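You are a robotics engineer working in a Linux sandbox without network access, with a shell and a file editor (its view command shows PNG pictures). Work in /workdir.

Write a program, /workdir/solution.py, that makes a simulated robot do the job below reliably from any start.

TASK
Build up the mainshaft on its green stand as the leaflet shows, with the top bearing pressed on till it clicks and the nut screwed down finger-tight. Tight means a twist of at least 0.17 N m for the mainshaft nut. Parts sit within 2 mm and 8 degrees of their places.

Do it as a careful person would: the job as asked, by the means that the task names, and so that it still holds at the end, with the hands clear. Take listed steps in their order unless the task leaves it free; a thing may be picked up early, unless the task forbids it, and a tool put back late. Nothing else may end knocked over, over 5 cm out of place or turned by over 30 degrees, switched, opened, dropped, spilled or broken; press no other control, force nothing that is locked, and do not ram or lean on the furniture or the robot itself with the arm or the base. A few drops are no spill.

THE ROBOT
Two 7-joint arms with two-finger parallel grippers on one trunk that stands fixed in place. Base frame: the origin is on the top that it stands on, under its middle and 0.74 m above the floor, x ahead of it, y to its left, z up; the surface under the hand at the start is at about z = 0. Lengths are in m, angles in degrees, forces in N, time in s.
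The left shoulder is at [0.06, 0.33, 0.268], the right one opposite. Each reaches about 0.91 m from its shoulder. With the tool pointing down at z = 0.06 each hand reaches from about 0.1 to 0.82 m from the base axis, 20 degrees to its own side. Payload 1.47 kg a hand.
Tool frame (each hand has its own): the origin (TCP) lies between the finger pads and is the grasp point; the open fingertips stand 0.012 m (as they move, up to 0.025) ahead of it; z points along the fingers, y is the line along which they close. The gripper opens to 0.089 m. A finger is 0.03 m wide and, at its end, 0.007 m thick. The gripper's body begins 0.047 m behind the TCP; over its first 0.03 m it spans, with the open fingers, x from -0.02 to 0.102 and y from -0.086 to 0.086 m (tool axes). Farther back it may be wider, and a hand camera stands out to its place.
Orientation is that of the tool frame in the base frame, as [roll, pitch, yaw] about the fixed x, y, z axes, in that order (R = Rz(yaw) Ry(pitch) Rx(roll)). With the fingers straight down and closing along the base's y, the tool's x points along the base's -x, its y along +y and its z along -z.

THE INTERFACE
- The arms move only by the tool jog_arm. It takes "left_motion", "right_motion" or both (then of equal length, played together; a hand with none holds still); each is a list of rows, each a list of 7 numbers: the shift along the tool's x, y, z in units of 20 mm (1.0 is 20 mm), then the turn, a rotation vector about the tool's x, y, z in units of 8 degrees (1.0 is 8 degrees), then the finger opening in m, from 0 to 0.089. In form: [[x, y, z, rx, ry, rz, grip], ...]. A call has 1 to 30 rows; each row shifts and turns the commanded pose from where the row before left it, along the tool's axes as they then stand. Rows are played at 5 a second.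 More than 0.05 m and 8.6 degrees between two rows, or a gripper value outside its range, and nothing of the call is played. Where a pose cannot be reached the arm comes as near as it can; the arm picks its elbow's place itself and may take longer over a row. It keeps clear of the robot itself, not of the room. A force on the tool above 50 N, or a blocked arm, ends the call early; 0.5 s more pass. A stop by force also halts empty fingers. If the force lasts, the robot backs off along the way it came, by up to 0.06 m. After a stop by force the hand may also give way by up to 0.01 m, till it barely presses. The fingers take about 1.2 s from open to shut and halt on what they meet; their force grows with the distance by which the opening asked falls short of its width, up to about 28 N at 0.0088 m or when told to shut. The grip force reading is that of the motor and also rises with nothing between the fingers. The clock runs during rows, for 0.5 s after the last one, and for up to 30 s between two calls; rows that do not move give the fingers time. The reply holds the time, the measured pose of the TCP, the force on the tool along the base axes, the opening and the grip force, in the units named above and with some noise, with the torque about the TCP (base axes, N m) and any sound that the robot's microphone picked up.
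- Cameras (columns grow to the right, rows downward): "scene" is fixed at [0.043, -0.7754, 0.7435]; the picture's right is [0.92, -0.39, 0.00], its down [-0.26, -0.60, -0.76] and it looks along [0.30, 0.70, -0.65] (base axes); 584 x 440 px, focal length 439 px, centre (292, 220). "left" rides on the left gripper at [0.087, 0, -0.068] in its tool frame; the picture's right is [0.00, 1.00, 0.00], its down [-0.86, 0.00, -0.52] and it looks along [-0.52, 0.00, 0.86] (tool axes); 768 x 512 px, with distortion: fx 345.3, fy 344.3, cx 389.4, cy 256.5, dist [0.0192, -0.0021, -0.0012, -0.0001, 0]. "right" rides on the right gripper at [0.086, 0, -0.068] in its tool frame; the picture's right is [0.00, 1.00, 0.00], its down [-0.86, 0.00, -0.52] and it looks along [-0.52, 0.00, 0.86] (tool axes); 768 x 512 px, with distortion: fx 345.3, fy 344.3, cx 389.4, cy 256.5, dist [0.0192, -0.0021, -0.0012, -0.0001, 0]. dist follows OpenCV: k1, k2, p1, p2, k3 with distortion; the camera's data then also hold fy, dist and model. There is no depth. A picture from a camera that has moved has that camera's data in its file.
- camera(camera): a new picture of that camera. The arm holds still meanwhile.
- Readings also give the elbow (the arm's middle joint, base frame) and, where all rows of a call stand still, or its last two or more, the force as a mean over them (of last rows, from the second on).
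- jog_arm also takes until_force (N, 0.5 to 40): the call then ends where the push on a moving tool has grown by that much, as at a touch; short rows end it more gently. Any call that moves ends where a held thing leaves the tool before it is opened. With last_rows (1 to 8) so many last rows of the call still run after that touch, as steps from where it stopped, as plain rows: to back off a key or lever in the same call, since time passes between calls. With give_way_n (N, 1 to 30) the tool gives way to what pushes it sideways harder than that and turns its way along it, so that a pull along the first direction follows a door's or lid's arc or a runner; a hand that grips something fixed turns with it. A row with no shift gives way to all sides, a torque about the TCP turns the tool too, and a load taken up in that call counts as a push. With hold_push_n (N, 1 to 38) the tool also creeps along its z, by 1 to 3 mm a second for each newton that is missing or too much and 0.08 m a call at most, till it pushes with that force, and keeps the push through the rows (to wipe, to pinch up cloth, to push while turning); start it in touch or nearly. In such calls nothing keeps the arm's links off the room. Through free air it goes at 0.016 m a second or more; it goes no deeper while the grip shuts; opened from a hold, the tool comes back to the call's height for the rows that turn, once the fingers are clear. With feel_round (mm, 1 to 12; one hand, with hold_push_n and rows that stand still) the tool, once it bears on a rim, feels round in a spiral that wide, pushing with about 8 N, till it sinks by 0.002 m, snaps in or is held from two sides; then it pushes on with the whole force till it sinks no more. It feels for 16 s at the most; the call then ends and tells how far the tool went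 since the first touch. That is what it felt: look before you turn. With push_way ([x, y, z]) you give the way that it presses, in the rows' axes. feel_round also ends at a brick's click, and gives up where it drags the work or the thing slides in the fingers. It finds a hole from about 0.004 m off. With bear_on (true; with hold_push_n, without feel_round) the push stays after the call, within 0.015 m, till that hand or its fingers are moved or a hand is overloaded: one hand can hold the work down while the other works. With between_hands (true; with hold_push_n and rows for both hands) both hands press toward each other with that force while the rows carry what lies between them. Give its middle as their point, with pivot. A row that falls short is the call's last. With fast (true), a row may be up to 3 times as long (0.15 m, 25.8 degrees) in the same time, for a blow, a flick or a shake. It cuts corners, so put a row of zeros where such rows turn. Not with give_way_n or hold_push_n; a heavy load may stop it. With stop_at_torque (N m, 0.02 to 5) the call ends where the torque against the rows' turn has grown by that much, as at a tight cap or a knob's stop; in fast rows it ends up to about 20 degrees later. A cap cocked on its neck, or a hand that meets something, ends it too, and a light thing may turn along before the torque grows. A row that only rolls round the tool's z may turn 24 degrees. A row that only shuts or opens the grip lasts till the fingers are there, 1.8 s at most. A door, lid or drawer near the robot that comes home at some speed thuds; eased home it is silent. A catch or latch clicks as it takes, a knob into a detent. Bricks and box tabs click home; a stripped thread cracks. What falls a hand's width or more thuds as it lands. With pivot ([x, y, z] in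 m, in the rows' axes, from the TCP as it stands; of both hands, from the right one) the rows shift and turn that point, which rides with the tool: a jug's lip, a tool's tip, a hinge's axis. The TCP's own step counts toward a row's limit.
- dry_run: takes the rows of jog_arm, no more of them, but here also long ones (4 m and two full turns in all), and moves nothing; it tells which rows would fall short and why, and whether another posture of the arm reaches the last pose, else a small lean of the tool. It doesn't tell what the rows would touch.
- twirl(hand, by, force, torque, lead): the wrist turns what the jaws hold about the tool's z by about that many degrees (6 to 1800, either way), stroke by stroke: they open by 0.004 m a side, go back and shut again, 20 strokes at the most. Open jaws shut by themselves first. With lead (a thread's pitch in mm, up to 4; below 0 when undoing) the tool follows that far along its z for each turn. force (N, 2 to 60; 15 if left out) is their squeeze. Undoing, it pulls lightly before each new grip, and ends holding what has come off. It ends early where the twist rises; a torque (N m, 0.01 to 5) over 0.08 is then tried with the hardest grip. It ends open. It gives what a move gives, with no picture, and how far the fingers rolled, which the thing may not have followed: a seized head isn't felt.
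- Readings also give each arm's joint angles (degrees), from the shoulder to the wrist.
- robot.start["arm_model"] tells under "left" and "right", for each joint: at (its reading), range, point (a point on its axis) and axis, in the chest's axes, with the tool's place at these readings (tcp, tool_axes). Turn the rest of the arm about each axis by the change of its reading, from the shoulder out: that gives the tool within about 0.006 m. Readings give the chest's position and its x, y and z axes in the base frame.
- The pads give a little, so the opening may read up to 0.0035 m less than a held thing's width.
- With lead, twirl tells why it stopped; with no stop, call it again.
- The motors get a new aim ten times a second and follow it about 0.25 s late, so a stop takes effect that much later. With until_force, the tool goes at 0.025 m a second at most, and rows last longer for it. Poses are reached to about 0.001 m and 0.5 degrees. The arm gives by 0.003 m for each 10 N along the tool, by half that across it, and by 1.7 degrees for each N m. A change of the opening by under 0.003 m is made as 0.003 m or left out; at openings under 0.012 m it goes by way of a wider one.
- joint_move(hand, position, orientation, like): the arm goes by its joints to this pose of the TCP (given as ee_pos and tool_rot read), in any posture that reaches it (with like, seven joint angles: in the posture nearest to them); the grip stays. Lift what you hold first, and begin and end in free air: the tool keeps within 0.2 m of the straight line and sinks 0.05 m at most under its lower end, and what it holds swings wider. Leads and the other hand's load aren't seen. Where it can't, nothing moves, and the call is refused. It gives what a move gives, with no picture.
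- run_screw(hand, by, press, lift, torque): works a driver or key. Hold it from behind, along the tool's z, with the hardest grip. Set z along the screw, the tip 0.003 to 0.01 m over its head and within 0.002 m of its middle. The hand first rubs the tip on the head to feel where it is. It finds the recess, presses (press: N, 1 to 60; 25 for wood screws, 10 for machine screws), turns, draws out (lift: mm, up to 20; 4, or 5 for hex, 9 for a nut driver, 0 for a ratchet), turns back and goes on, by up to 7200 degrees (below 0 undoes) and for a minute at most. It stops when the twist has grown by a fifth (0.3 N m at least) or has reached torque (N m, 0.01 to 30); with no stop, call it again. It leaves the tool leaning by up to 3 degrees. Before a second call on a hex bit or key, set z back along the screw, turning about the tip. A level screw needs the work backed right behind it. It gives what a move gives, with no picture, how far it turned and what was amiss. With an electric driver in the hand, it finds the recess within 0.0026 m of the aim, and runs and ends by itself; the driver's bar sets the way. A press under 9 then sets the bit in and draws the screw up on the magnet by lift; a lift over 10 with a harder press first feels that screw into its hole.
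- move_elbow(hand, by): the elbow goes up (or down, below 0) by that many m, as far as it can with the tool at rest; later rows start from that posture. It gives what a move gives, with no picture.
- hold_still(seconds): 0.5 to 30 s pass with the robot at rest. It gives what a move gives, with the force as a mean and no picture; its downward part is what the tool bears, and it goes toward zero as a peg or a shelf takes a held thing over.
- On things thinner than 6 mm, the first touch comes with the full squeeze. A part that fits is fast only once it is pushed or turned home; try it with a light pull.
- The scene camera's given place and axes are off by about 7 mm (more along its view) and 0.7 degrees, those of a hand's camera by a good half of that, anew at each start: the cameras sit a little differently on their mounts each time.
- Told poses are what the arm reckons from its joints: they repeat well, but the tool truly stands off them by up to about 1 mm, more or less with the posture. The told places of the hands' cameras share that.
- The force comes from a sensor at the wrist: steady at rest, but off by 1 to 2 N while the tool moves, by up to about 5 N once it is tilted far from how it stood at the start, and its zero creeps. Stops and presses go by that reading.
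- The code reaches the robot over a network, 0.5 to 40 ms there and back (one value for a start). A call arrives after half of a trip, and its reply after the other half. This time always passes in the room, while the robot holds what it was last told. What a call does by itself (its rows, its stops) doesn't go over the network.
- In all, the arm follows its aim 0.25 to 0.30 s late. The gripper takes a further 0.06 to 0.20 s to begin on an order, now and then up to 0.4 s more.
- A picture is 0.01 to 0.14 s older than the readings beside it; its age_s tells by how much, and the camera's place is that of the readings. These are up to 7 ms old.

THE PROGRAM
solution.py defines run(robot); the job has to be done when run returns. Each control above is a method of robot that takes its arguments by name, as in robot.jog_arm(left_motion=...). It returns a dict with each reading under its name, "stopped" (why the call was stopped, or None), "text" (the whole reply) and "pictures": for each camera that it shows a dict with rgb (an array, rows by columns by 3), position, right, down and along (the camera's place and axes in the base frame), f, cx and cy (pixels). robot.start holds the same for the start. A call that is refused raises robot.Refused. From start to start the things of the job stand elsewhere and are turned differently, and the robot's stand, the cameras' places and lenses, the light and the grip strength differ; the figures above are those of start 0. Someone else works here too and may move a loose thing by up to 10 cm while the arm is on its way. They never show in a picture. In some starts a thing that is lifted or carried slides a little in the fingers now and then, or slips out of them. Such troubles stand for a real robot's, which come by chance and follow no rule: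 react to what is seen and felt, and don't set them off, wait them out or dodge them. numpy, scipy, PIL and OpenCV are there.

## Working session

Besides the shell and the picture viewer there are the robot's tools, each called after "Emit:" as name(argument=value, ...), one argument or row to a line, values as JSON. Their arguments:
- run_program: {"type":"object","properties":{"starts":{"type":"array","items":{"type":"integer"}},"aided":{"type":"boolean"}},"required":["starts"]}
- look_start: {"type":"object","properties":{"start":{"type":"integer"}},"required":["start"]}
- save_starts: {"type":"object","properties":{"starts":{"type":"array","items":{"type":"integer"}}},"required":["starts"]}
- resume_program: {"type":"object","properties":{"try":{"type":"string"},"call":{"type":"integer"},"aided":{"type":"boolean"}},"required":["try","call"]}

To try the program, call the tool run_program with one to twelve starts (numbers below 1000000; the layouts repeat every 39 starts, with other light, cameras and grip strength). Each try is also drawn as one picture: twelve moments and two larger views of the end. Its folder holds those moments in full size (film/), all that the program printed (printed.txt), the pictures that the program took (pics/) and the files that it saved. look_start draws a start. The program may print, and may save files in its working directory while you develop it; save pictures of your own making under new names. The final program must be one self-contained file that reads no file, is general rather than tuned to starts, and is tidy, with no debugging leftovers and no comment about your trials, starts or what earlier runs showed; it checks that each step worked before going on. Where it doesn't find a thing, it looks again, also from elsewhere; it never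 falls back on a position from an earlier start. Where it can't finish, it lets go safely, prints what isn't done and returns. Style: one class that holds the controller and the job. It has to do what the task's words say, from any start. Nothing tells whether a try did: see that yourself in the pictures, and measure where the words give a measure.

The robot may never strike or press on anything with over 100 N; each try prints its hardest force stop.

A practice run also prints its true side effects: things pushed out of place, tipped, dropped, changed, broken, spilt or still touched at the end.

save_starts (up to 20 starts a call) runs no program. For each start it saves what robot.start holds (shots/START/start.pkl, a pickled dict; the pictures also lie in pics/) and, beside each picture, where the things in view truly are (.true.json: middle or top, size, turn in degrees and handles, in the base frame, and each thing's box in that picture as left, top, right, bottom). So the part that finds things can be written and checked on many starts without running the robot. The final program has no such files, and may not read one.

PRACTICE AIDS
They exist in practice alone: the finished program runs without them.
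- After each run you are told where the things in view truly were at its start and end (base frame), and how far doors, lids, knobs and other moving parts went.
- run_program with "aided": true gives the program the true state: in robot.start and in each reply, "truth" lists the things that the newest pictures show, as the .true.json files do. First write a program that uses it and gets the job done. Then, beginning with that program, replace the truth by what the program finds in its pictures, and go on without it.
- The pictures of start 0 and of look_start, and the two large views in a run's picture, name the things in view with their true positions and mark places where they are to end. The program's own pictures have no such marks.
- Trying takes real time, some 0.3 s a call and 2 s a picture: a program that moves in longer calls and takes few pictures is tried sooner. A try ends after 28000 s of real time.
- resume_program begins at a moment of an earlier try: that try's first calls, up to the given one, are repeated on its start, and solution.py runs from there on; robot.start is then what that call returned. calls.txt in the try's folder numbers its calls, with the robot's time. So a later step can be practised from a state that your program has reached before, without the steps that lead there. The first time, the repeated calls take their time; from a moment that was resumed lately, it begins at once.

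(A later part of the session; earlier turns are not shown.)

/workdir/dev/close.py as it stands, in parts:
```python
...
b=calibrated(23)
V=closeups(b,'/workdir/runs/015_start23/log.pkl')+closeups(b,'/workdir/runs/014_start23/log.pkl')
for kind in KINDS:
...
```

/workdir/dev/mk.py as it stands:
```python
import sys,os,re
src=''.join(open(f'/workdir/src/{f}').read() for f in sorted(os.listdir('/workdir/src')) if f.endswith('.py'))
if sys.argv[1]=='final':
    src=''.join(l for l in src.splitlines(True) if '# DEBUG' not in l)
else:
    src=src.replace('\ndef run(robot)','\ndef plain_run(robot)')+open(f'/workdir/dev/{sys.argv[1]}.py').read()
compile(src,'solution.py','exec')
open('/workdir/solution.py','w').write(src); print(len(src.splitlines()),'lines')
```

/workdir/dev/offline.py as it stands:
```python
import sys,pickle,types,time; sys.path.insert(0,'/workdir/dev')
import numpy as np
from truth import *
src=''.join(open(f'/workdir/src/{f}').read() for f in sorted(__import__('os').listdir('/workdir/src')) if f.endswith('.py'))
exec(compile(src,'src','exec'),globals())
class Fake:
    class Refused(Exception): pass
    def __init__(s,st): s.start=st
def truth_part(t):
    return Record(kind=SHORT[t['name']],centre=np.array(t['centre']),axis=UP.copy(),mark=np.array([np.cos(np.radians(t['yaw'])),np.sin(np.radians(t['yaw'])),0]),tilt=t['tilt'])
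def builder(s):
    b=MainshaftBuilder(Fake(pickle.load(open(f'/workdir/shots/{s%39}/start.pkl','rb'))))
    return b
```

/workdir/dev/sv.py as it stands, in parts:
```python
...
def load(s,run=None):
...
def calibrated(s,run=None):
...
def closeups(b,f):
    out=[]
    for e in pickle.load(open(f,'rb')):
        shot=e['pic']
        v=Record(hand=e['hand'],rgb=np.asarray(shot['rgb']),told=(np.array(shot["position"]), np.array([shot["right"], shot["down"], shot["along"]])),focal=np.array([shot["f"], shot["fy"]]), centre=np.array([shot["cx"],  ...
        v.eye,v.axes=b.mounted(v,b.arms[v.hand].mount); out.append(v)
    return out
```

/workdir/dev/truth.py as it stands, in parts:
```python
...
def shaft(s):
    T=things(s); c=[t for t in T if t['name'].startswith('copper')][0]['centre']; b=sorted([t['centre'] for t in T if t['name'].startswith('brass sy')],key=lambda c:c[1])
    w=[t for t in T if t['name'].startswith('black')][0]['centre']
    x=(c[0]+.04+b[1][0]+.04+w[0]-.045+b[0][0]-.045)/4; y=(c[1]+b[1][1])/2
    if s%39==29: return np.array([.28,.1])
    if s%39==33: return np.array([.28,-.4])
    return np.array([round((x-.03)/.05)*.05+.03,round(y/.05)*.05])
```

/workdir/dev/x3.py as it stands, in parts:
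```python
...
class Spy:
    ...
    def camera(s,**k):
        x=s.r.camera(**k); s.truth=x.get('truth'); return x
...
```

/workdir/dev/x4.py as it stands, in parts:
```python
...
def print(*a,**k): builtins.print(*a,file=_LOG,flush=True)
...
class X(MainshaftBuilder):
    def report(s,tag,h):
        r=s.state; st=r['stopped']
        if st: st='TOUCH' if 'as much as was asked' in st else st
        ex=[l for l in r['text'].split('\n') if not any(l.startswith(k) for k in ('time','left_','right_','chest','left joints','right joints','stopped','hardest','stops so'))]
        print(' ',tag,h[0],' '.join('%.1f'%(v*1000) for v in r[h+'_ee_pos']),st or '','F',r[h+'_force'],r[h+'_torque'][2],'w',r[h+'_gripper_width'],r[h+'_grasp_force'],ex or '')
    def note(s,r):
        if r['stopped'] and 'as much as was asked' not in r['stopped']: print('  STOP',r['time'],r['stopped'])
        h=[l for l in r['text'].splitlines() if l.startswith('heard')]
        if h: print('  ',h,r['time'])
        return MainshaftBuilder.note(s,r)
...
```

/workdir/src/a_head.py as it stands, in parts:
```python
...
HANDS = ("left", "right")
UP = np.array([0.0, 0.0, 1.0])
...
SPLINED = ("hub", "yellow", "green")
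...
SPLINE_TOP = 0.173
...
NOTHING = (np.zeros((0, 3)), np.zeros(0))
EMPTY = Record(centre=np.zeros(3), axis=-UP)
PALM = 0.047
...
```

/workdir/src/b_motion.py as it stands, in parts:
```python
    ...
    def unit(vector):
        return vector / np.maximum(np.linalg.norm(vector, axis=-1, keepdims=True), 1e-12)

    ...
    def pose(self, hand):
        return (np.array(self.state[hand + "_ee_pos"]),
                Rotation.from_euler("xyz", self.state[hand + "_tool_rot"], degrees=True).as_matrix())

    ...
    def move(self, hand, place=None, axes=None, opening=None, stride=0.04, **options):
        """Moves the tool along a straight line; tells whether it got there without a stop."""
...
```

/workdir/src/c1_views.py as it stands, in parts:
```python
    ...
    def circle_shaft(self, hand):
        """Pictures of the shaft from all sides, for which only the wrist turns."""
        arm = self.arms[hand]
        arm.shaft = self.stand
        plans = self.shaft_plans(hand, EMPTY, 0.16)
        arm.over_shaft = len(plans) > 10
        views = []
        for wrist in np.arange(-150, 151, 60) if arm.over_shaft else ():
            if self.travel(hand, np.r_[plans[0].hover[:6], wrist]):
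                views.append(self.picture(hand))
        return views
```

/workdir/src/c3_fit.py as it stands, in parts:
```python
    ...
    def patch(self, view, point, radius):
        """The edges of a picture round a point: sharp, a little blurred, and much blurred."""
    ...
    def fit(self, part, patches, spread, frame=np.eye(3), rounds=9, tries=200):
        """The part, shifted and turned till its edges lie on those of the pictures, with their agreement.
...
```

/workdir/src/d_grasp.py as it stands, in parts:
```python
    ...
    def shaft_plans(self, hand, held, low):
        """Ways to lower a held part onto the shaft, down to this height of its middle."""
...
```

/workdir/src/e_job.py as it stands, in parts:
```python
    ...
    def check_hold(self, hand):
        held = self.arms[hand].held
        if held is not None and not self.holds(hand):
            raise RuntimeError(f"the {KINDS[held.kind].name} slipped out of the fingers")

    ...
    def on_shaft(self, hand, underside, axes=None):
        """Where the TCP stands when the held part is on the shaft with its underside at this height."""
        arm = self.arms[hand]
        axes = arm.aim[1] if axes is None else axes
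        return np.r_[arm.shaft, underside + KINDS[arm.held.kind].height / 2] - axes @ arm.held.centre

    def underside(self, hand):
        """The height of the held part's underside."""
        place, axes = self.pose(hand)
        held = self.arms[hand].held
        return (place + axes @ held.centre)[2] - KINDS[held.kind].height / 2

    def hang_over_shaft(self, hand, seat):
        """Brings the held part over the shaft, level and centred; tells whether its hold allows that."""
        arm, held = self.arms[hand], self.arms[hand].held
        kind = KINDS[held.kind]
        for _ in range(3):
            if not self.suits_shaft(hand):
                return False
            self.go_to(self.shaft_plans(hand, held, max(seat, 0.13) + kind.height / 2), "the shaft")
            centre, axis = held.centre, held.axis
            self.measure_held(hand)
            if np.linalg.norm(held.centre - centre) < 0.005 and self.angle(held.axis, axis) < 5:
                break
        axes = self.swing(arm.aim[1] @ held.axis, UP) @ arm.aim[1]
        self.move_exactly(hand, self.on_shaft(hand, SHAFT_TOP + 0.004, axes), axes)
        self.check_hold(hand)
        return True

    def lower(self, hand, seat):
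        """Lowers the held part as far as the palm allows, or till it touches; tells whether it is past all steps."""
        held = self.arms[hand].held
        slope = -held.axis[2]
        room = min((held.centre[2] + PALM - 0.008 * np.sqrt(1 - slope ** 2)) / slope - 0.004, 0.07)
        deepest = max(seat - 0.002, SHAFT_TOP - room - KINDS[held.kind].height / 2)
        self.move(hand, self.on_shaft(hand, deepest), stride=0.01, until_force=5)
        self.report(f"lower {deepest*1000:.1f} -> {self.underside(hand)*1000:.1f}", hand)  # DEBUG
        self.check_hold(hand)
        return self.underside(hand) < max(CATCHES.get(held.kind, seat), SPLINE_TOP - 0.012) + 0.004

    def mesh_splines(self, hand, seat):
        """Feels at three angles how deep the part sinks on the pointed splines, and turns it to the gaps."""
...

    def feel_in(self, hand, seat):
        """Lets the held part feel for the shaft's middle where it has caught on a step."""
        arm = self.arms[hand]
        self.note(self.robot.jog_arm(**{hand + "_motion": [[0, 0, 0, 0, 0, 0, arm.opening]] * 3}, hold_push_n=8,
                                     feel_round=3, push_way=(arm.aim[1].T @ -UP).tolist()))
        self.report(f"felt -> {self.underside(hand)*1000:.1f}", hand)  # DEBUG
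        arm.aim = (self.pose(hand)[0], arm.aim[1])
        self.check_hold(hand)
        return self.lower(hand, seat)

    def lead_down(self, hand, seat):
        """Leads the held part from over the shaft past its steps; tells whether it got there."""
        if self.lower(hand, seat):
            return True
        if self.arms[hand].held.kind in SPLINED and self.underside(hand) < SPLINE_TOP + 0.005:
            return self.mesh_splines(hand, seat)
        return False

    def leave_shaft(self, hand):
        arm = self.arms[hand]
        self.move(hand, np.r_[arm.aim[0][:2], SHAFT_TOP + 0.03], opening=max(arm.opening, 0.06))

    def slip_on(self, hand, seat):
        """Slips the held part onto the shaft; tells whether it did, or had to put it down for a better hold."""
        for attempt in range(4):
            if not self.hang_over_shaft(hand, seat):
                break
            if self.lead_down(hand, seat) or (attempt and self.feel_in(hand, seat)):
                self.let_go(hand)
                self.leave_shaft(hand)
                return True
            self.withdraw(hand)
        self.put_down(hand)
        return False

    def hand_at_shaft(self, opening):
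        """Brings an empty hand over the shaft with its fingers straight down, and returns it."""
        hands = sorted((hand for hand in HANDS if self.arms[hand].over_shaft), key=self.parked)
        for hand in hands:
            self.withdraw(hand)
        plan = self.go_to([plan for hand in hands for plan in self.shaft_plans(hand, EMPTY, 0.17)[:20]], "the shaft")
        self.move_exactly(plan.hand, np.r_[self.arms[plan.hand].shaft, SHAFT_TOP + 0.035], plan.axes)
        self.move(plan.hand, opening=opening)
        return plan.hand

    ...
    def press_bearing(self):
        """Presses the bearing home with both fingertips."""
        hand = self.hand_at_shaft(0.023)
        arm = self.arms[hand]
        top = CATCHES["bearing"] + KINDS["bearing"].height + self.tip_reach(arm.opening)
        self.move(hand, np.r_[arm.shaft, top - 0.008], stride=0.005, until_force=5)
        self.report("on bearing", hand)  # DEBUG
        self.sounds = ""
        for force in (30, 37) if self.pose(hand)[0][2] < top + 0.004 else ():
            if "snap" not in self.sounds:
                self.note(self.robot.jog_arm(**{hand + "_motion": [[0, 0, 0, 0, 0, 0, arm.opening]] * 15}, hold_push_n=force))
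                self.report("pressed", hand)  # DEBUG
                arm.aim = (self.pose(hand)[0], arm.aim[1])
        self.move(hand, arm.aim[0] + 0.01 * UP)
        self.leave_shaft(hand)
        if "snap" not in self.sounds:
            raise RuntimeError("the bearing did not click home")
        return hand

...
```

```bash
cd /workdir; cut -c1-230 runs/021_start23/log.txt
```

```text
== copper 0.0
tip left [280.8 -50.1 197.1] [np.float64(0.48), np.float64(0.48), np.float64(0.48), np.float64(0.48)]
tip right [280.1 -49.9 197.7] [np.float64(0.45), np.float64(0.45), np.float64(0.45), np.float64(0.45)]
survey 28 views 82.3 {'left': (True, array([-3.2, -1.6, -3.7,  4.7, -1.3,  5.7])), 'right': (True, array([ 3.1,  0.5, -5. ,  0.3, -0.8,  1.4]))} 2 boards
  blue 232 -468 12 t0 0.93; yellow 258 161 18 t0 0.90; bearing 375 -439 7 t0 0.89; washer 325 240 19 t0 0.87; copper 255 -165 19 t0 0.84; brass 240 70 20 t0 0.84; red 415 -19 13 t0 0.83; brass 341 -248 20 t0 0.80; nut 306 74 16 t0
plan right 225 0 0.018 0.15 [ 40. -36.   0. 167.   0.  48.  -5.]
  #0 sight copper [ 254.7 -164.3   19.4] tilt 1 score 0.75
  #1 sight copper [ 254.4 -164.8   18.6] tilt 1 score 0.75
  closed r 254.8 -164.1 40.0  F [-0.1, -0.7, 0.7] 0.0 w 0.0404 27.7 
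  #2 held copper [279.4 -49.9 261.5] tilt 1 score 0.76
     held [-0.5  0.  21. ] -> [-1.  -0.  21.3] pitch -0.1 -> -1.2
  lower 141.8 -> 171.1 r 280.1 -49.8 194.4 TOUCH F [-0.3, -0.1, 0.4] 0.0 w 0.0404 27.4 
  #3 held copper [279.4 -49.9 261.8] tilt 4 score 0.75
     held [-1.  -0.  21.3] -> [-1.  -0.  21.5] pitch -1.2 -> -5.2
  lower 142.0 -> 171.5 r 280.1 -50.2 195.0 TOUCH F [0.1, 0.0, 0.4] -0.01 w 0.0404 27.7 
  STOP 138.4 stopped in row 3 (right hand): it sank and bears again, or is held from two sides; the commanded pose is now the measured one
  felt -> 137.8 r 278.7 -52.2 161.3 stopped in row 3 (right hand): it sank and bears again, or is held from two sides; the commanded pose is now the measured one F [0.6, 0.3, 0.5] 0.0 w 0.0404 27.3 ['the right tool went since the 
  lower 142.0 -> 140.2 r 279.0 -52.0 163.7  F [-1.7, -2.5, -0.9] -0.01 w 0.0404 27.6 
  #4 on shaft copper [279.6 -49.7  57.2] tilt 1 score 0.88
== needle 142.8
plan right 255 15 0.018 0.75 [ 74. -33.   0. 165.  -8.  64.   5.]
  #5 sight needle [ 142.  -159.7   10.7] tilt 0 score 0.84
  #6 sight needle [ 142.5 -159.4   11.9] tilt 0 score 0.85
  closed r 143.3 -157.5 38.5  F [-0.2, 0.1, 1.1] 0.01 w 0.03 27.5 
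  #7 held needle [279.4 -51.2 261.1] tilt 1 score 0.76
     held [ 5.6 -0.  24.9] -> [ 4.9 -0.  25.8] pitch 15.0 -> 15.8
  lower 125.6 -> 171.7 r 280.7 -47.6 210.9 TOUCH F [-0.1, 0.1, 0.4] 0.0 w 0.03 28.2 
  #8 held needle [279.9 -50.5 261.6] tilt 1 score 0.76
     held [ 4.9 -0.  25.8] -> [ 4.3 -0.  26.5] pitch 15.8 -> 15.1
  lower 125.0 -> 170.9 r 281.2 -47.4 210.6 TOUCH F [-0.4, 0.1, -0.2] 0.01 w 0.03 28.4 
  STOP 182.1 stopped in row 3 (right hand): it sank and bears again, or is held from two sides; the commanded pose is now the measured one
  felt -> 121.6 r 280.1 -50.0 161.4 stopped in row 3 (right hand): it sank and bears again, or is held from two sides; the commanded pose is now the measured one F [-0.1, -0.2, 0.8] -0.01 w 0.03 28.2 ['the right tool went since th
  lower 125.0 -> 122.9 r 280.3 -49.8 162.7  F [-2.9, -3.8, -0.1] 0.01 w 0.03 28.1 
  #9 on shaft needle [279.6 -50.1  69.7] tilt 2 score 0.69
== red 187.2
plan left 135 0 0.018 0.25 [ 44.  14.   0. 120.  -0.  46.  -1.]
  #10 sight red [417.  -18.9  13.3] tilt 2 score 0.82
  #11 sight red [416.9 -18.7  12.7] tilt 1 score 0.79
  closed l 416.7 -18.6 29.8  F [0.4, 0.2, 0.1] 0.01 w 0.0564 28.2 
  #12 held red [280.3 -49.8 262.1] tilt 0 score 0.68
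     held [ 0.4 -0.  16.8] -> [ 0.1 -0.  16.8] pitch -0.0 -> 0.3
  lower 135.2 -> 135.2 l 280.2 -50.2 165.0  F [-0.1, -0.1, -2.7] 0.0 w 0.0564 27.3 
  #13 on shaft red [281.2 -50.2  69.5] tilt 3 score 0.78
== brass 217.9
plan left 135 0 0.018 0.03 [ 55. -20.  -0. 157.  -0.  43.  10.]
  #14 sight brass [240.7  69.6  21.4] tilt 0 score 0.90
  #15 sight brass [240.7  70.   21.4] tilt 0 score 0.88
  closed l 239.9 71.2 38.7  F [-0.4, 0.2, 0.5] 0.01 w 0.0492 28.4 
  #16 held brass [281.5 -51.7 262.8] tilt 0 score 0.78
     held [ 0.4  0.  18.7] -> [ 1.4 -0.  18.5] pitch -0.1 -> 0.0
  lower 143.5 -> 143.1 l 279.5 -48.3 164.6  F [0.0, -0.2, -0.4] 0.0 w 0.0492 27.6 
  #17 on shaft brass [281.2 -50.8  80.3] tilt 3 score 0.75
== hub 239.4
plan left 180 0 0.018 0.24 [ 80. -23.  -0. 161.  -0.  42.  80.]
  #18 sight hub [118.1  38.5  12.9] tilt 3 score 0.52
  #19 sight hub [116.8  37.6  10.9] tilt 1 score 0.61
  closed l 115.5 38.0 29.9  F [-0.2, 0.1, 0.0] 0.0 w 0.0452 27.7 
  #20 held hub [280.9 -50.  261.6] tilt 0 score 0.68
     held [ 0.   0.  20.9] -> [-0.5  0.  20.5] pitch -0.1 -> 0.2
  lower 135.5 -> 169.3 l 281.1 -50.2 198.8 TOUCH F [0.2, -0.3, -1.6] 0.0 w 0.0452 27.8 
  lower 135.5 -> 173.2 l 282.0 -49.8 202.7 TOUCH F [0.1, -0.1, -1.5] 0.0 w 0.0452 27.6 
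  lower 135.5 -> 172.9 l 281.1 -50.9 202.4 TOUCH F [-0.1, -0.1, -1.5] 0.0 w 0.0452 27.6 
  lower 135.5 -> 168.8 l 281.4 -50.7 198.3 TOUCH F [0.0, 0.2, -1.4] 0.01 w 0.0452 27.5 
  lower 135.5 -> 169.4 l 281.4 -50.8 198.9 TOUCH F [-0.1, 0.1, 0.3] -0.04 w 0.0452 27.8 
  lower 135.5 -> 135.4 l 281.3 -50.3 164.9  F [-0.2, -0.5, -0.8] -0.04 w 0.0452 27.6 
  #21 on shaft hub [280.9 -50.6  92.8] tilt 2 score 0.35
== shift 291.9
plan left 105 15 0.018 0.94 [ 90. -40.  -0. 169.   4.  66.  13.]
  #22 sight shift [ 44.3 159.2  12.7] tilt 0 score 0.77
  #23 sight shift [ 45.  159.2  12.3] tilt 0 score 0.81
  closed l 45.5 159.2 35.1  F [0.3, -1.2, 0.0] 0.01 w 0.06 28.0 
  #24 held shift [280.5 -49.9 263.1] tilt 0 score 0.78
     held [ 5.5  0.  22.4] -> [ 5.7 -0.  22.1] pitch 15.0 -> 15.0
  lower 130.6 -> 131.5 l 281.2 -49.8 166.3  F [0.1, -0.7, -1.4] -0.01 w 0.06 28.2 
  #25 on shaft shift [279.9 -50.6  93.4] tilt 1 score 0.66
== brass 316.2
plan right 195 0 0.018 0.0 [ 16. -25.   0. 161.   0.  45.   1.]
  #26 sight brass [ 340.7 -247.3   19.6] tilt 1 score 0.85
  #27 sight brass [ 340.5 -247.4   20.1] tilt 0 score 0.83
  closed r 340.4 -247.6 39.1  F [-0.5, -0.5, 1.3] 0.01 w 0.05 27.5 
  #28 held brass [280.5 -48.2 263. ] tilt 0 score 0.80
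     held [ 0.1 -0.  19.1] -> [ 0.7 -0.  18.6] pitch 0.1 -> 0.2
  lower 143.4 -> 143.6 r 279.8 -51.0 165.2  F [-0.3, 0.0, 0.0] -0.01 w 0.05 27.7 
  #29 on shaft brass [279.8 -50.5 105.5] tilt 1 score 0.60
== needle 347.6
plan left 150 0 0.018 0.03 [ 35. -11.   0. 147.  -0.  44.   5.]
  #30 sight needle [360.5 120.1  21.8] tilt 0 score 0.91
  #31 sight needle [360.  120.7  20.9] tilt 0 score 0.85
  closed l 360.6 120.4 46.9  F [-0.3, -0.3, 0.5] 0.01 w 0.0308 27.5 
  #32 held needle [281.2 -48.4 261.4] tilt 0 score 0.76
     held [ 0.2 -0.  24.9] -> [-0.1 -0.  25.3] pitch 0.2 -> -0.2
  lower 126.7 -> 127.1 l 280.4 -50.2 165.4  F [-0.1, -0.1, -0.4] 0.01 w 0.0308 27.9 
  #33 on shaft needle [281.2 -50.9 117.5] tilt 4 score 0.53
== blue 383.7
plan right 225 8 0.018 0.92 [-30. -44.  -1. 172. -10.  54. -69.]
  #34 sight blue [ 232.8 -466.9   13.6] tilt 0 score 0.91
  #35 sight blue [ 233.  -466.8   13.3] tilt 0 score 0.95
  closed r 232.8 -466.6 36.9  F [-0.7, 0.4, 1.5] 0.0 w 0.0508 28.3 
  #36 held blue [280.3 -49.4 262.8] tilt 0 score 0.96
     held [ 2.8  0.  24.2] -> [ 3.2 -0.  23.5] pitch 8.1 -> 8.2
  lower 129.4 -> 129.3 r 280.0 -48.9 165.6  F [-0.2, 0.0, -1.5] 0.0 w 0.0508 28.1 
  #37 on shaft blue [279.7 -49.7 116. ] tilt 1 score 0.89
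== yellow 413.3
plan left 135 0 0.018 0.12 [ 40. -34.  -0. 167.  -0.  47.  -5.]
  #38 sight yellow [258.4 160.7  17.7] tilt 0 score 1.03
  #39 sight yellow [258.6 160.8  18. ] tilt 0 score 1.03
  closed l 258.1 160.8 37.7  F [0.5, 0.7, 0.1] 0.0 w 0.0456 28.1 
  #40 held yellow [281.6 -50.1 262.3] tilt 0 score 0.96
     held [ 0.  -0.  20.2] -> [ 0.1 -0.  19.8] pitch 0.1 -> 0.2
  lower 136.8 -> 171.7 l 280.2 -50.1 200.0 TOUCH F [0.2, -0.1, -1.7] 0.01 w 0.0456 27.9 
  lower 136.8 -> 169.3 l 280.9 -50.3 197.6 TOUCH F [0.0, -0.1, -2.0] 0.01 w 0.0456 28.0 
  lower 136.8 -> 173.3 l 281.0 -50.8 201.6 TOUCH F [0.1, -0.1, -1.8] 0.0 w 0.0456 28.3 
  lower 136.8 -> 136.9 l 280.5 -50.0 165.2  F [0.0, -0.1, -1.8] 0.0 w 0.0456 28.1 
  #41 on shaft yellow [281.1 -49.9 136.2] tilt 1 score 0.92
== spacer 463.3
plan left 135 0 0.018 0.11 [ 14.  -7.   0. 145.  -0.  42. -31.]
  #42 sight spacer [426.5 240.9  12.8] tilt 1 score 0.82
  #43 sight spacer [427.5 240.3  15. ] tilt 1 score 0.79
  closed l 427.9 240.5 37.1  F [-0.2, -0.1, -0.1] 0.01 w 0.0332 27.5 
  #44 held spacer [281.6 -48.5 262.2] tilt 0 score 0.71
     held [-0.2  0.  22.1] -> [-0.6 -0.  22. ] pitch -0.0 -> -0.1
  lower 143.0 -> 145.0 l 281.3 -50.4 173.0 TOUCH F [-0.3, 0.0, 0.2] 0.0 w 0.0332 28.3 
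  #45 on shaft spacer [281.9 -50.5 152.6] tilt 3 score 0.79
== green 492.1
plan left 90 0 0.018 0.42 [ 91.   7.   0. 130.  -0.  43.   1.]
  #46 sight green [  53.4 -124.8    7.4] tilt 0 score 1.06
  #47 sight green [  54.  -124.8    7.6] tilt 0 score 1.06
  closed l 54.1 -124.8 27.4  F [-0.3, 0.1, -0.3] 0.0 w 0.0396 28.1 
  #48 held green [281.3 -50.  262.2] tilt 0 score 0.95
     held [-0.   0.  19.9] -> [ 0.1 -0.  19.9] pitch 0.0 -> -0.3
  lower 155.0 -> 173.0 l 280.3 -50.6 200.4 TOUCH F [0.1, 0.4, -0.1] 0.0 w 0.0392 28.0 
  lower 155.0 -> 172.5 l 280.7 -49.5 199.9 TOUCH F [-0.5, 0.2, -0.3] 0.01 w 0.0392 27.8 
  lower 155.0 -> 157.0 l 280.5 -49.5 184.4 TOUCH F [-0.7, -0.3, 0.1] 0.01 w 0.0392 27.3 
  #49 on shaft green [281.2 -49.6 165. ] tilt 2 score 0.76
== bearing 532.0
plan right 165 0 0.018 0.02 [-19. -14.  -0. 154.   0.  40.  -4.]
  #50 sight bearing [ 375.8 -438.7    6.7] tilt 1 score 1.05
  #51 sight bearing [ 375.5 -438.5    6.8] tilt 1 score 1.01
  closed r 376.4 -438.2 26.2  F [-0.6, -0.3, 0.8] 0.01 w 0.0467 27.9 
  #52 held bearing [280.3 -48.7 262.3] tilt 1 score 0.81
     held [-0.6  0.  19.2] -> [-0.1  0.  19.3] pitch 0.1 -> -0.3
  lower 171.0 -> 185.4 r 280.0 -49.9 211.7 TOUCH F [-0.7, -0.5, -1.0] 0.01 w 0.0467 28.2 
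  #53 held bearing [280.5 -49.1 262.6] tilt 4 score 0.82
     held [-0.1  0.  19.3] -> [-0.1 -0.  19. ] pitch -0.3 -> -4.7
  lower 171.0 -> 174.5 r 279.3 -51.3 200.4 TOUCH F [-0.8, -0.4, 1.0] 0.01 w 0.0467 27.5 
  #54 on shaft bearing [280.  -49.4 181.7] tilt 2 score 0.82
  on bearing r 280.3 -49.4 213.4 TOUCH F [-0.6, -0.7, 1.3] 0.01 w 0.0232 0.1 
   ['heard: snap'] 584.0
  pressed r 281.1 -48.4 211.8  F [-7.2, -9.1, 30.7] -0.01 w 0.0204 2.6 ['heard: snap']
  STOP 585.2 stopped in row 1 (right hand): the held thing left the tool; the commanded pose is now the measured one
  #55 on shaft bearing [279.5 -49.8 180.8] tilt 1 score 0.80
== washer 587.5
plan left 135 0 0.018 0.03 [ 19. -29.  -0. 163.  -0.  46. -26.]
  #56 sight washer [325.7 239.7  18.4] tilt 4 score 0.88
  #57 sight washer [325.6 240.1  18.4] tilt 1 score 0.78
  closed l 325.7 240.7 40.6  F [-0.3, -0.1, -0.1] 0.0 w 0.0308 28.0 
  #58 held washer [281.6 -48.8 262.3] tilt 2 score 0.56
     held [ 0.5  0.  22.1] -> [ 0.5 -0.  22. ] pitch 0.1 -> -1.3
  lower 185.0 -> 188.9 l 279.9 -48.7 212.4 TOUCH F [0.2, -0.2, 0.4] 0.0 w 0.0308 27.7 
  #59 on shaft washer [281.3 -50.1 190.7] tilt 5 score 0.56
== nut 620.3
plan left 117.76446871373949 0 0.018 0.06 [ 46. -12.   0. 150.  -0.  42. -16.]
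  #60 sight nut [306.6  73.3  16.2] tilt 1 score 0.89
  #61 sight nut [306.5  73.8  16.2] tilt 1 score 0.88
  closed l 306.2 74.6 36.7  F [-0.6, 0.0, -0.1] 0.01 w 0.024 27.4 
  #62 held nut [281.5 -48.7 261.5] tilt 1 score 0.56
     held [ 0.4  0.  21.2] -> [ 0.1 -0.  21.4] pitch -0.0 -> -0.6
  lower 188.0 -> 199.2 l 280.2 -49.7 227.1 TOUCH F [-0.3, -0.1, 0.5] 0.01 w 0.024 27.9 
  #63 on shaft nut [280.8 -50.2 206.2] tilt 1 score 0.74
Mishap: no way was found to the shaft.
== nut 641.2
Mishap: no way was found to the shaft.
== nut 641.2
Mishap: no way was found to the shaft.
== nut 641.2
Mishap: no way was found to the shaft.
== nut 641.2
Mishap: no way was found to the shaft.
== nut 641.2
Mishap: no way was found to the shaft.
== nut 641.2
Mishap: no way was found to the shaft.
Not done: mainshaft nut.
real 661 sim 646.8
```

```bash
cd /workdir; cat > /tmp/a.py <<'EOF'
import sys,os; sys.path.insert(0,'/workdir/dev')
from sv import *
np.set_printoptions(suppress=True,precision=1,linewidth=220)
b=calibrated(23)
L=pickle.load(open('/workdir/runs/021_start23/log.pkl','rb'))
for tag in ('018','021'):
    if tag=='021':
        for h in HANDS: b.arms[h].mount=L['surveys'][0]['arms'][h]['mount']
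    print(tag,{h:b.arms[h].mount*1000 for h in HANDS})
    V=closeups(b,'/workdir/runs/015_start23/log.pkl')
    for h in HANDS:
      for what in ('sight','held'):
        out=[]
        for v in V:
            if v.hand!=h or not v.e['tag'].startswith(what): continue
            kind=v.e['tag'].split()[1]
            T=[t for t in v.e['truth'] if SHORT.get(t['name'])==kind]
            if not T: continue
            t=min(T,key=lambda t:np.linalg.norm(t['centre']-v.e['pose'][0]))
            p=truth_part(t); f=b.fit(p,[b.patch(v,p.centre,0.045)],(.002,.002,.002,.02,.02,.1))
            if f.score<0.45: continue
            d=v.e['pose'][1].T@(f.centre-p.centre)*1000; ray=v.e['pose'][1].T@b.unit(f.centre-v.eye)
            out.append((*d,d[0]-d[2]*ray[0]/ray[2]))
        out=np.array(out); print(' ',h,what,len(out),'tool xyz, x at true z: mean',out.mean(0),'sd',out.std(0))
EOF
python /tmp/a.py
```

```text
018 {'left': array([-3.2, -1.2, -3.5,  3.8, -1. ,  5.5]), 'right': array([ 3.2,  0.2, -5. ,  0.9, -0.9,  1.1])}
  left sight 22 tool xyz, x at true z: mean [ 0.5 -0.4 -0.1  0.5] sd [0.4 0.3 0.5 0.5]
  left held 10 tool xyz, x at true z: mean [-0.1 -0.4  0.2  0.1] sd [0.6 0.3 0.4 0.5]
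  right sight 10 tool xyz, x at true z: mean [-1.3 -0.1  0.5 -1.1] sd [0.4 0.4 0.8 0.5]
  right held 5 tool xyz, x at true z: mean [-0.8 -0.1  0.5 -0.4] sd [0.7 0.4 0.8 0.1]
021 {'left': array([-3.2, -1.6, -3.7,  4.7, -1.3,  5.7]), 'right': array([ 3.1,  0.5, -5. ,  0.3, -0.8,  1.4])}
  left sight 22 tool xyz, x at true z: mean [ 0.8 -0.4 -0.2  0.7] sd [0.4 0.3 0.6 0.4]
  left held 10 tool xyz, x at true z: mean [ 0.4 -0.3  0.   0.4] sd [0.7 0.3 0.5 0.5]
  right sight 10 tool xyz, x at true z: mean [-1.5 -0.2  0.3 -1.3] sd [0.4 0.4 0.7 0.5]
  right held 5 tool xyz, x at true z: mean [-1.  -0.2  0.2 -0.8] sd [0.9 0.4 1.  0.1]
```

```bash
cd /workdir; python - <<'EOF'
p='src/e_job.py'; s=open(p).read()
s=s.replace("self.move(hand, self.on_shaft(hand, deepest), stride=0.01, until_force=5)","self.move(hand, self.on_shaft(hand, deepest), stride=0.0025, until_force=4)")
a=s.index("    def feel_in("); b=s.index("    def leave_shaft(")
s=s[:a]+'''    def feel_in(self, hand, seat):
        """Lets the held part feel for the shaft's middle where it has caught on a step."""
        arm, height = self.arms[hand], self.underside(hand)
        self.note(self.robot.jog_arm(**{hand + "_motion": [[0, 0, 0, 0, 0, 0, arm.opening]] * 3}, hold_push_n=4,
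                                     feel_round=3, push_way=(arm.aim[1].T @ -UP).tolist()))
        self.report(f"felt -> {self.underside(hand)*1000:.1f}", hand)  # DEBUG
        arm.aim = (self.pose(hand)[0], arm.aim[1])
        self.check_hold(hand)
        if self.underside(hand) < height - 0.002:
            arm.held.centre += arm.aim[1].T @ ((self.on_shaft(hand, 0) - arm.aim[0]) * (1, 1, 0))
        return self.lower(hand, seat)

    def lead_down(self, hand, seat):
        """Leads the held part from over the shaft past its steps; tells whether it got there."""
        self.peek(hand)  # DEBUG
        through = self.lower(hand, seat)
        for _ in range(2):
            if not through and self.arms[hand].held.kind in SPLINED and self.underside(hand) < SPLINE_TOP + 0.005:
                through = self.mesh_splines(hand, seat)
            if not through:
                self.peek(hand)  # DEBUG
                through = self.feel_in(hand, seat)
        return through

'''+s[b:]
s=s.replace("""        for attempt in range(4):
            if not self.hang_over_shaft(hand, seat):
                break
            if self.lead_down(hand, seat) or (attempt and self.feel_in(hand, seat)):
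""","""        for _ in range(3):
            if not self.hang_over_shaft(hand, seat):
                break
            if self.lead_down(hand, seat):
""")
s=s.replace("self.shaft_plans(hand, EMPTY, 0.17)[:20]","self.shaft_plans(hand, EMPTY, 0.185)[:20]")
s=s.replace("for force in (30, 37) if","for force in (26, 32, 38) if")
s=s.replace("""        self.move(hand, arm.aim[0] + 0.01 * UP)
        self.leave_shaft(hand)
        if "snap\"""","""        for _ in range(2):
            self.move(hand, arm.aim[0] + 0.008 * UP)
        self.leave_shaft(hand)
        if "snap\"""")
open(p,'w').write(s)
p='src/a_head.py'; s=open(p).read()
s=s.replace("EMPTY = Record(centre=np.zeros(3), axis=-UP)","EMPTY = Record(centre=np.array([0.0, 0.0, 0.02]), axis=-UP)")
open(p,'w').write(s)
p='src/c1_views.py'; s=open(p).read()
s=s.replace("self.shaft_plans(hand, EMPTY, 0.16)","self.shaft_plans(hand, Record(centre=np.zeros(3), axis=-UP), 0.16)")
open(p,'w').write(s)
p='dev/x4.py'; s=open(p).read()
s=s.replace("    def note(s,r):","""    def peek(s,h):
        if 'truth' not in s.robot.start: return
        import sys,os; sys.path.insert(0,'/workdir/dev'); import truth as TR
        S=TR.shaft(int(os.getcwd().split('start')[-1])); held=s.arms[h].held; p,R=s.pose(h)
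        T=[t for t in s.robot.camera(camera=h)['truth'] if TR.SHORT.get(t['name'])==held.kind and t['centre'][2]>0.14]
        for t in T:
            d=np.r_[np.array(t['centre'][:2])-S,t['centre'][2]-(p+R@held.centre)[2]]*1000
            print('     PEEK',held.kind,h[0],'off',d,'tool xy',(R.T@(d*(1,1,0)))[:2],'tilt',t['tilt'],'yaw',t['yaw'])
    def note(s,r):""")
open(p,'w').write(s)
EOF
python dev/mk.py x4
```

```text
1587 lines
```

Emit:
run_program(
  starts=[23,4],
  aided=true,
)

```text
start 23: the program ran to its end; ended at 927 s after 609 calls; force stops 0; side effects: none; picture: runs/022_start23/film.png
truly, at the start (base frame, m): copper thrust ring middle [0.256, -0.164, 0.019], turned -89.0 degrees; needle bearing middle [0.36, 0.12, 0.022], turned 148.0 degrees; red-ringed gear middle [0.416, -0.018, 0.013], turned -113.0 degrees; brass synchro ring middle [0.24, 0.07, 0.02], turned -57.0 degrees; synchro hub middle [0.115, 0.038, 0.009], turned -3.0 degrees; grooved shift sleeve middle [0.044, 0.16, 0.012], turned 107.0 degrees; brass synchro ring middle [0.342, -0.247, 0.02], turned -23.0 degrees; needle bearing middle [0.143, -0.158, 0.013], turned -33.0 degrees; blue-ringed gear middle [0.234, -0.468, 0.013], turned 33.0 degrees; yellow-ringed gear middle [0.258, 0.161, 0.018], turned 150.0 degrees; distance sleeve middle [0.427, 0.24, 0.015], turned 33.0 degrees; green-ringed gear middle [0.053, -0.125, 0.008], turned 20.0 degrees; black lock washer middle [0.325, 0.24, 0.019], turned 53.0 degrees; mainshaft bearing middle [0.377, -0.439, 0.007], turned 17.0 degrees; mainshaft nut middle [0.306, 0.074, 0.016], turned -32.0 degrees; mainshaft leaflet middle [0.599, -0.112, 0.133], turned -87.0 degrees
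truly, at the end (base frame, m): red-ringed gear middle [0.28, -0.051, 0.071], turned -136.0 degrees; grooved shift sleeve middle [0.28, -0.049, 0.093], turned 121.0 degrees; brass synchro ring middle [0.281, -0.05, 0.105], turned 18.0 degrees; blue-ringed gear middle [0.281, -0.05, 0.115], turned 32.0 degrees; yellow-ringed gear middle [0.28, -0.05, 0.137], turned 149.0 degrees; distance sleeve middle [0.281, -0.05, 0.151], turned 17.0 degrees; green-ringed gear middle [0.28, -0.05, 0.165], turned 31.0 degrees; black lock washer middle [0.281, -0.05, 0.189], turned 39.0 degrees; mainshaft bearing middle [0.28, -0.05, 0.18], turned 92.0 degrees; mainshaft nut middle [0.28, -0.05, 0.197], turned -22.0 degrees; pump cover middle [0.29, 0.53, 0.069], turned -90.0 degrees; brass wear plate middle [0.29, 0.53, 0.055], turned -90.0 degrees; flange nut middle [0.29, 0.474, 0.082], turned -90.0 degrees
needed []

start 4: the program ran to its end; ended at 1161 s after 933 calls; force stops 0; side effects: none; picture: runs/022_start4/film.png
truly, at the start (base frame, m): copper thrust ring middle [0.24, -0.22, 0.019], turned -90.0 degrees; red-ringed gear middle [0.429, 0.19, 0.022], turned 107.0 degrees; brass synchro ring middle [0.25, 0.021, 0.02], turned -59.0 degrees; synchro hub middle [0.136, -0.479, 0.009], turned 108.0 degrees; grooved shift sleeve middle [0.169, -0.12, 0.012], turned 104.0 degrees; brass synchro ring middle [0.325, -0.305, 0.02], turned -24.0 degrees; needle bearing middle [0.286, -0.519, 0.013], turned 174.0 degrees; blue-ringed gear middle [0.103, -0.242, 0.013], turned 83.0 degrees; yellow-ringed gear middle [0.416, -0.078, 0.009], turned -144.0 degrees; distance sleeve middle [0.203, 0.19, 0.011], turned 123.0 degrees; green-ringed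 gear middle [0.396, -0.181, 0.017], turned 159.0 degrees; black lock washer middle [0.34, 0.188, 0.019], turned 51.0 degrees; mainshaft bearing middle [0.408, -0.433, 0.015], turned -18.0 degrees; mainshaft nut middle [0.451, 0.011, 0.016], turned -106.0 degrees; left gear board middle [0.338, 0.103, 0.009], turned -92.0 degrees; mainshaft leaflet middle [0.608, -0.08, 0.133], turned -85.0 degrees
truly, at the end (base frame, m): red-ringed gear middle [0.281, -0.099, 0.071], turned 96.0 degrees; synchro hub middle [0.28, -0.1, 0.093], turned -151.0 degrees; grooved shift sleeve middle [0.279, -0.103, 0.104], turned 96.0 degrees; brass synchro ring middle [0.278, -0.106, 0.115], turned 14.0 degrees; needle bearing middle [0.28, -0.1, 0.139], turned -155.0 degrees; blue-ringed gear middle [0.103, -0.242, 0.013], turned 83.0 degrees; yellow-ringed gear middle [0.416, -0.078, 0.009], turned -144.0 degrees; green-ringed gear middle [0.396, -0.181, 0.017], turned 159.0 degrees; black lock washer middle [0.34, 0.188, 0.019], turned 51.0 degrees; mainshaft bearing middle [0.408, -0.433, 0.015], turned -18.0 degrees; mainshaft nut middle [0.451, 0.011, 0.016], turned -106.0 degrees; flange nut middle [0.29, 0.536, 0.082], turned -90.0 degrees; pump cover middle [0.29, 0.48, 0.069], turned -90.0 degrees; flange nut middle [0.29, 0.424, 0.082], turned -90.0 degrees
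needed ['needle', 'blue', 'yellow', 'spacer', 'green', 'bearing', 'washer', 'nut']
```

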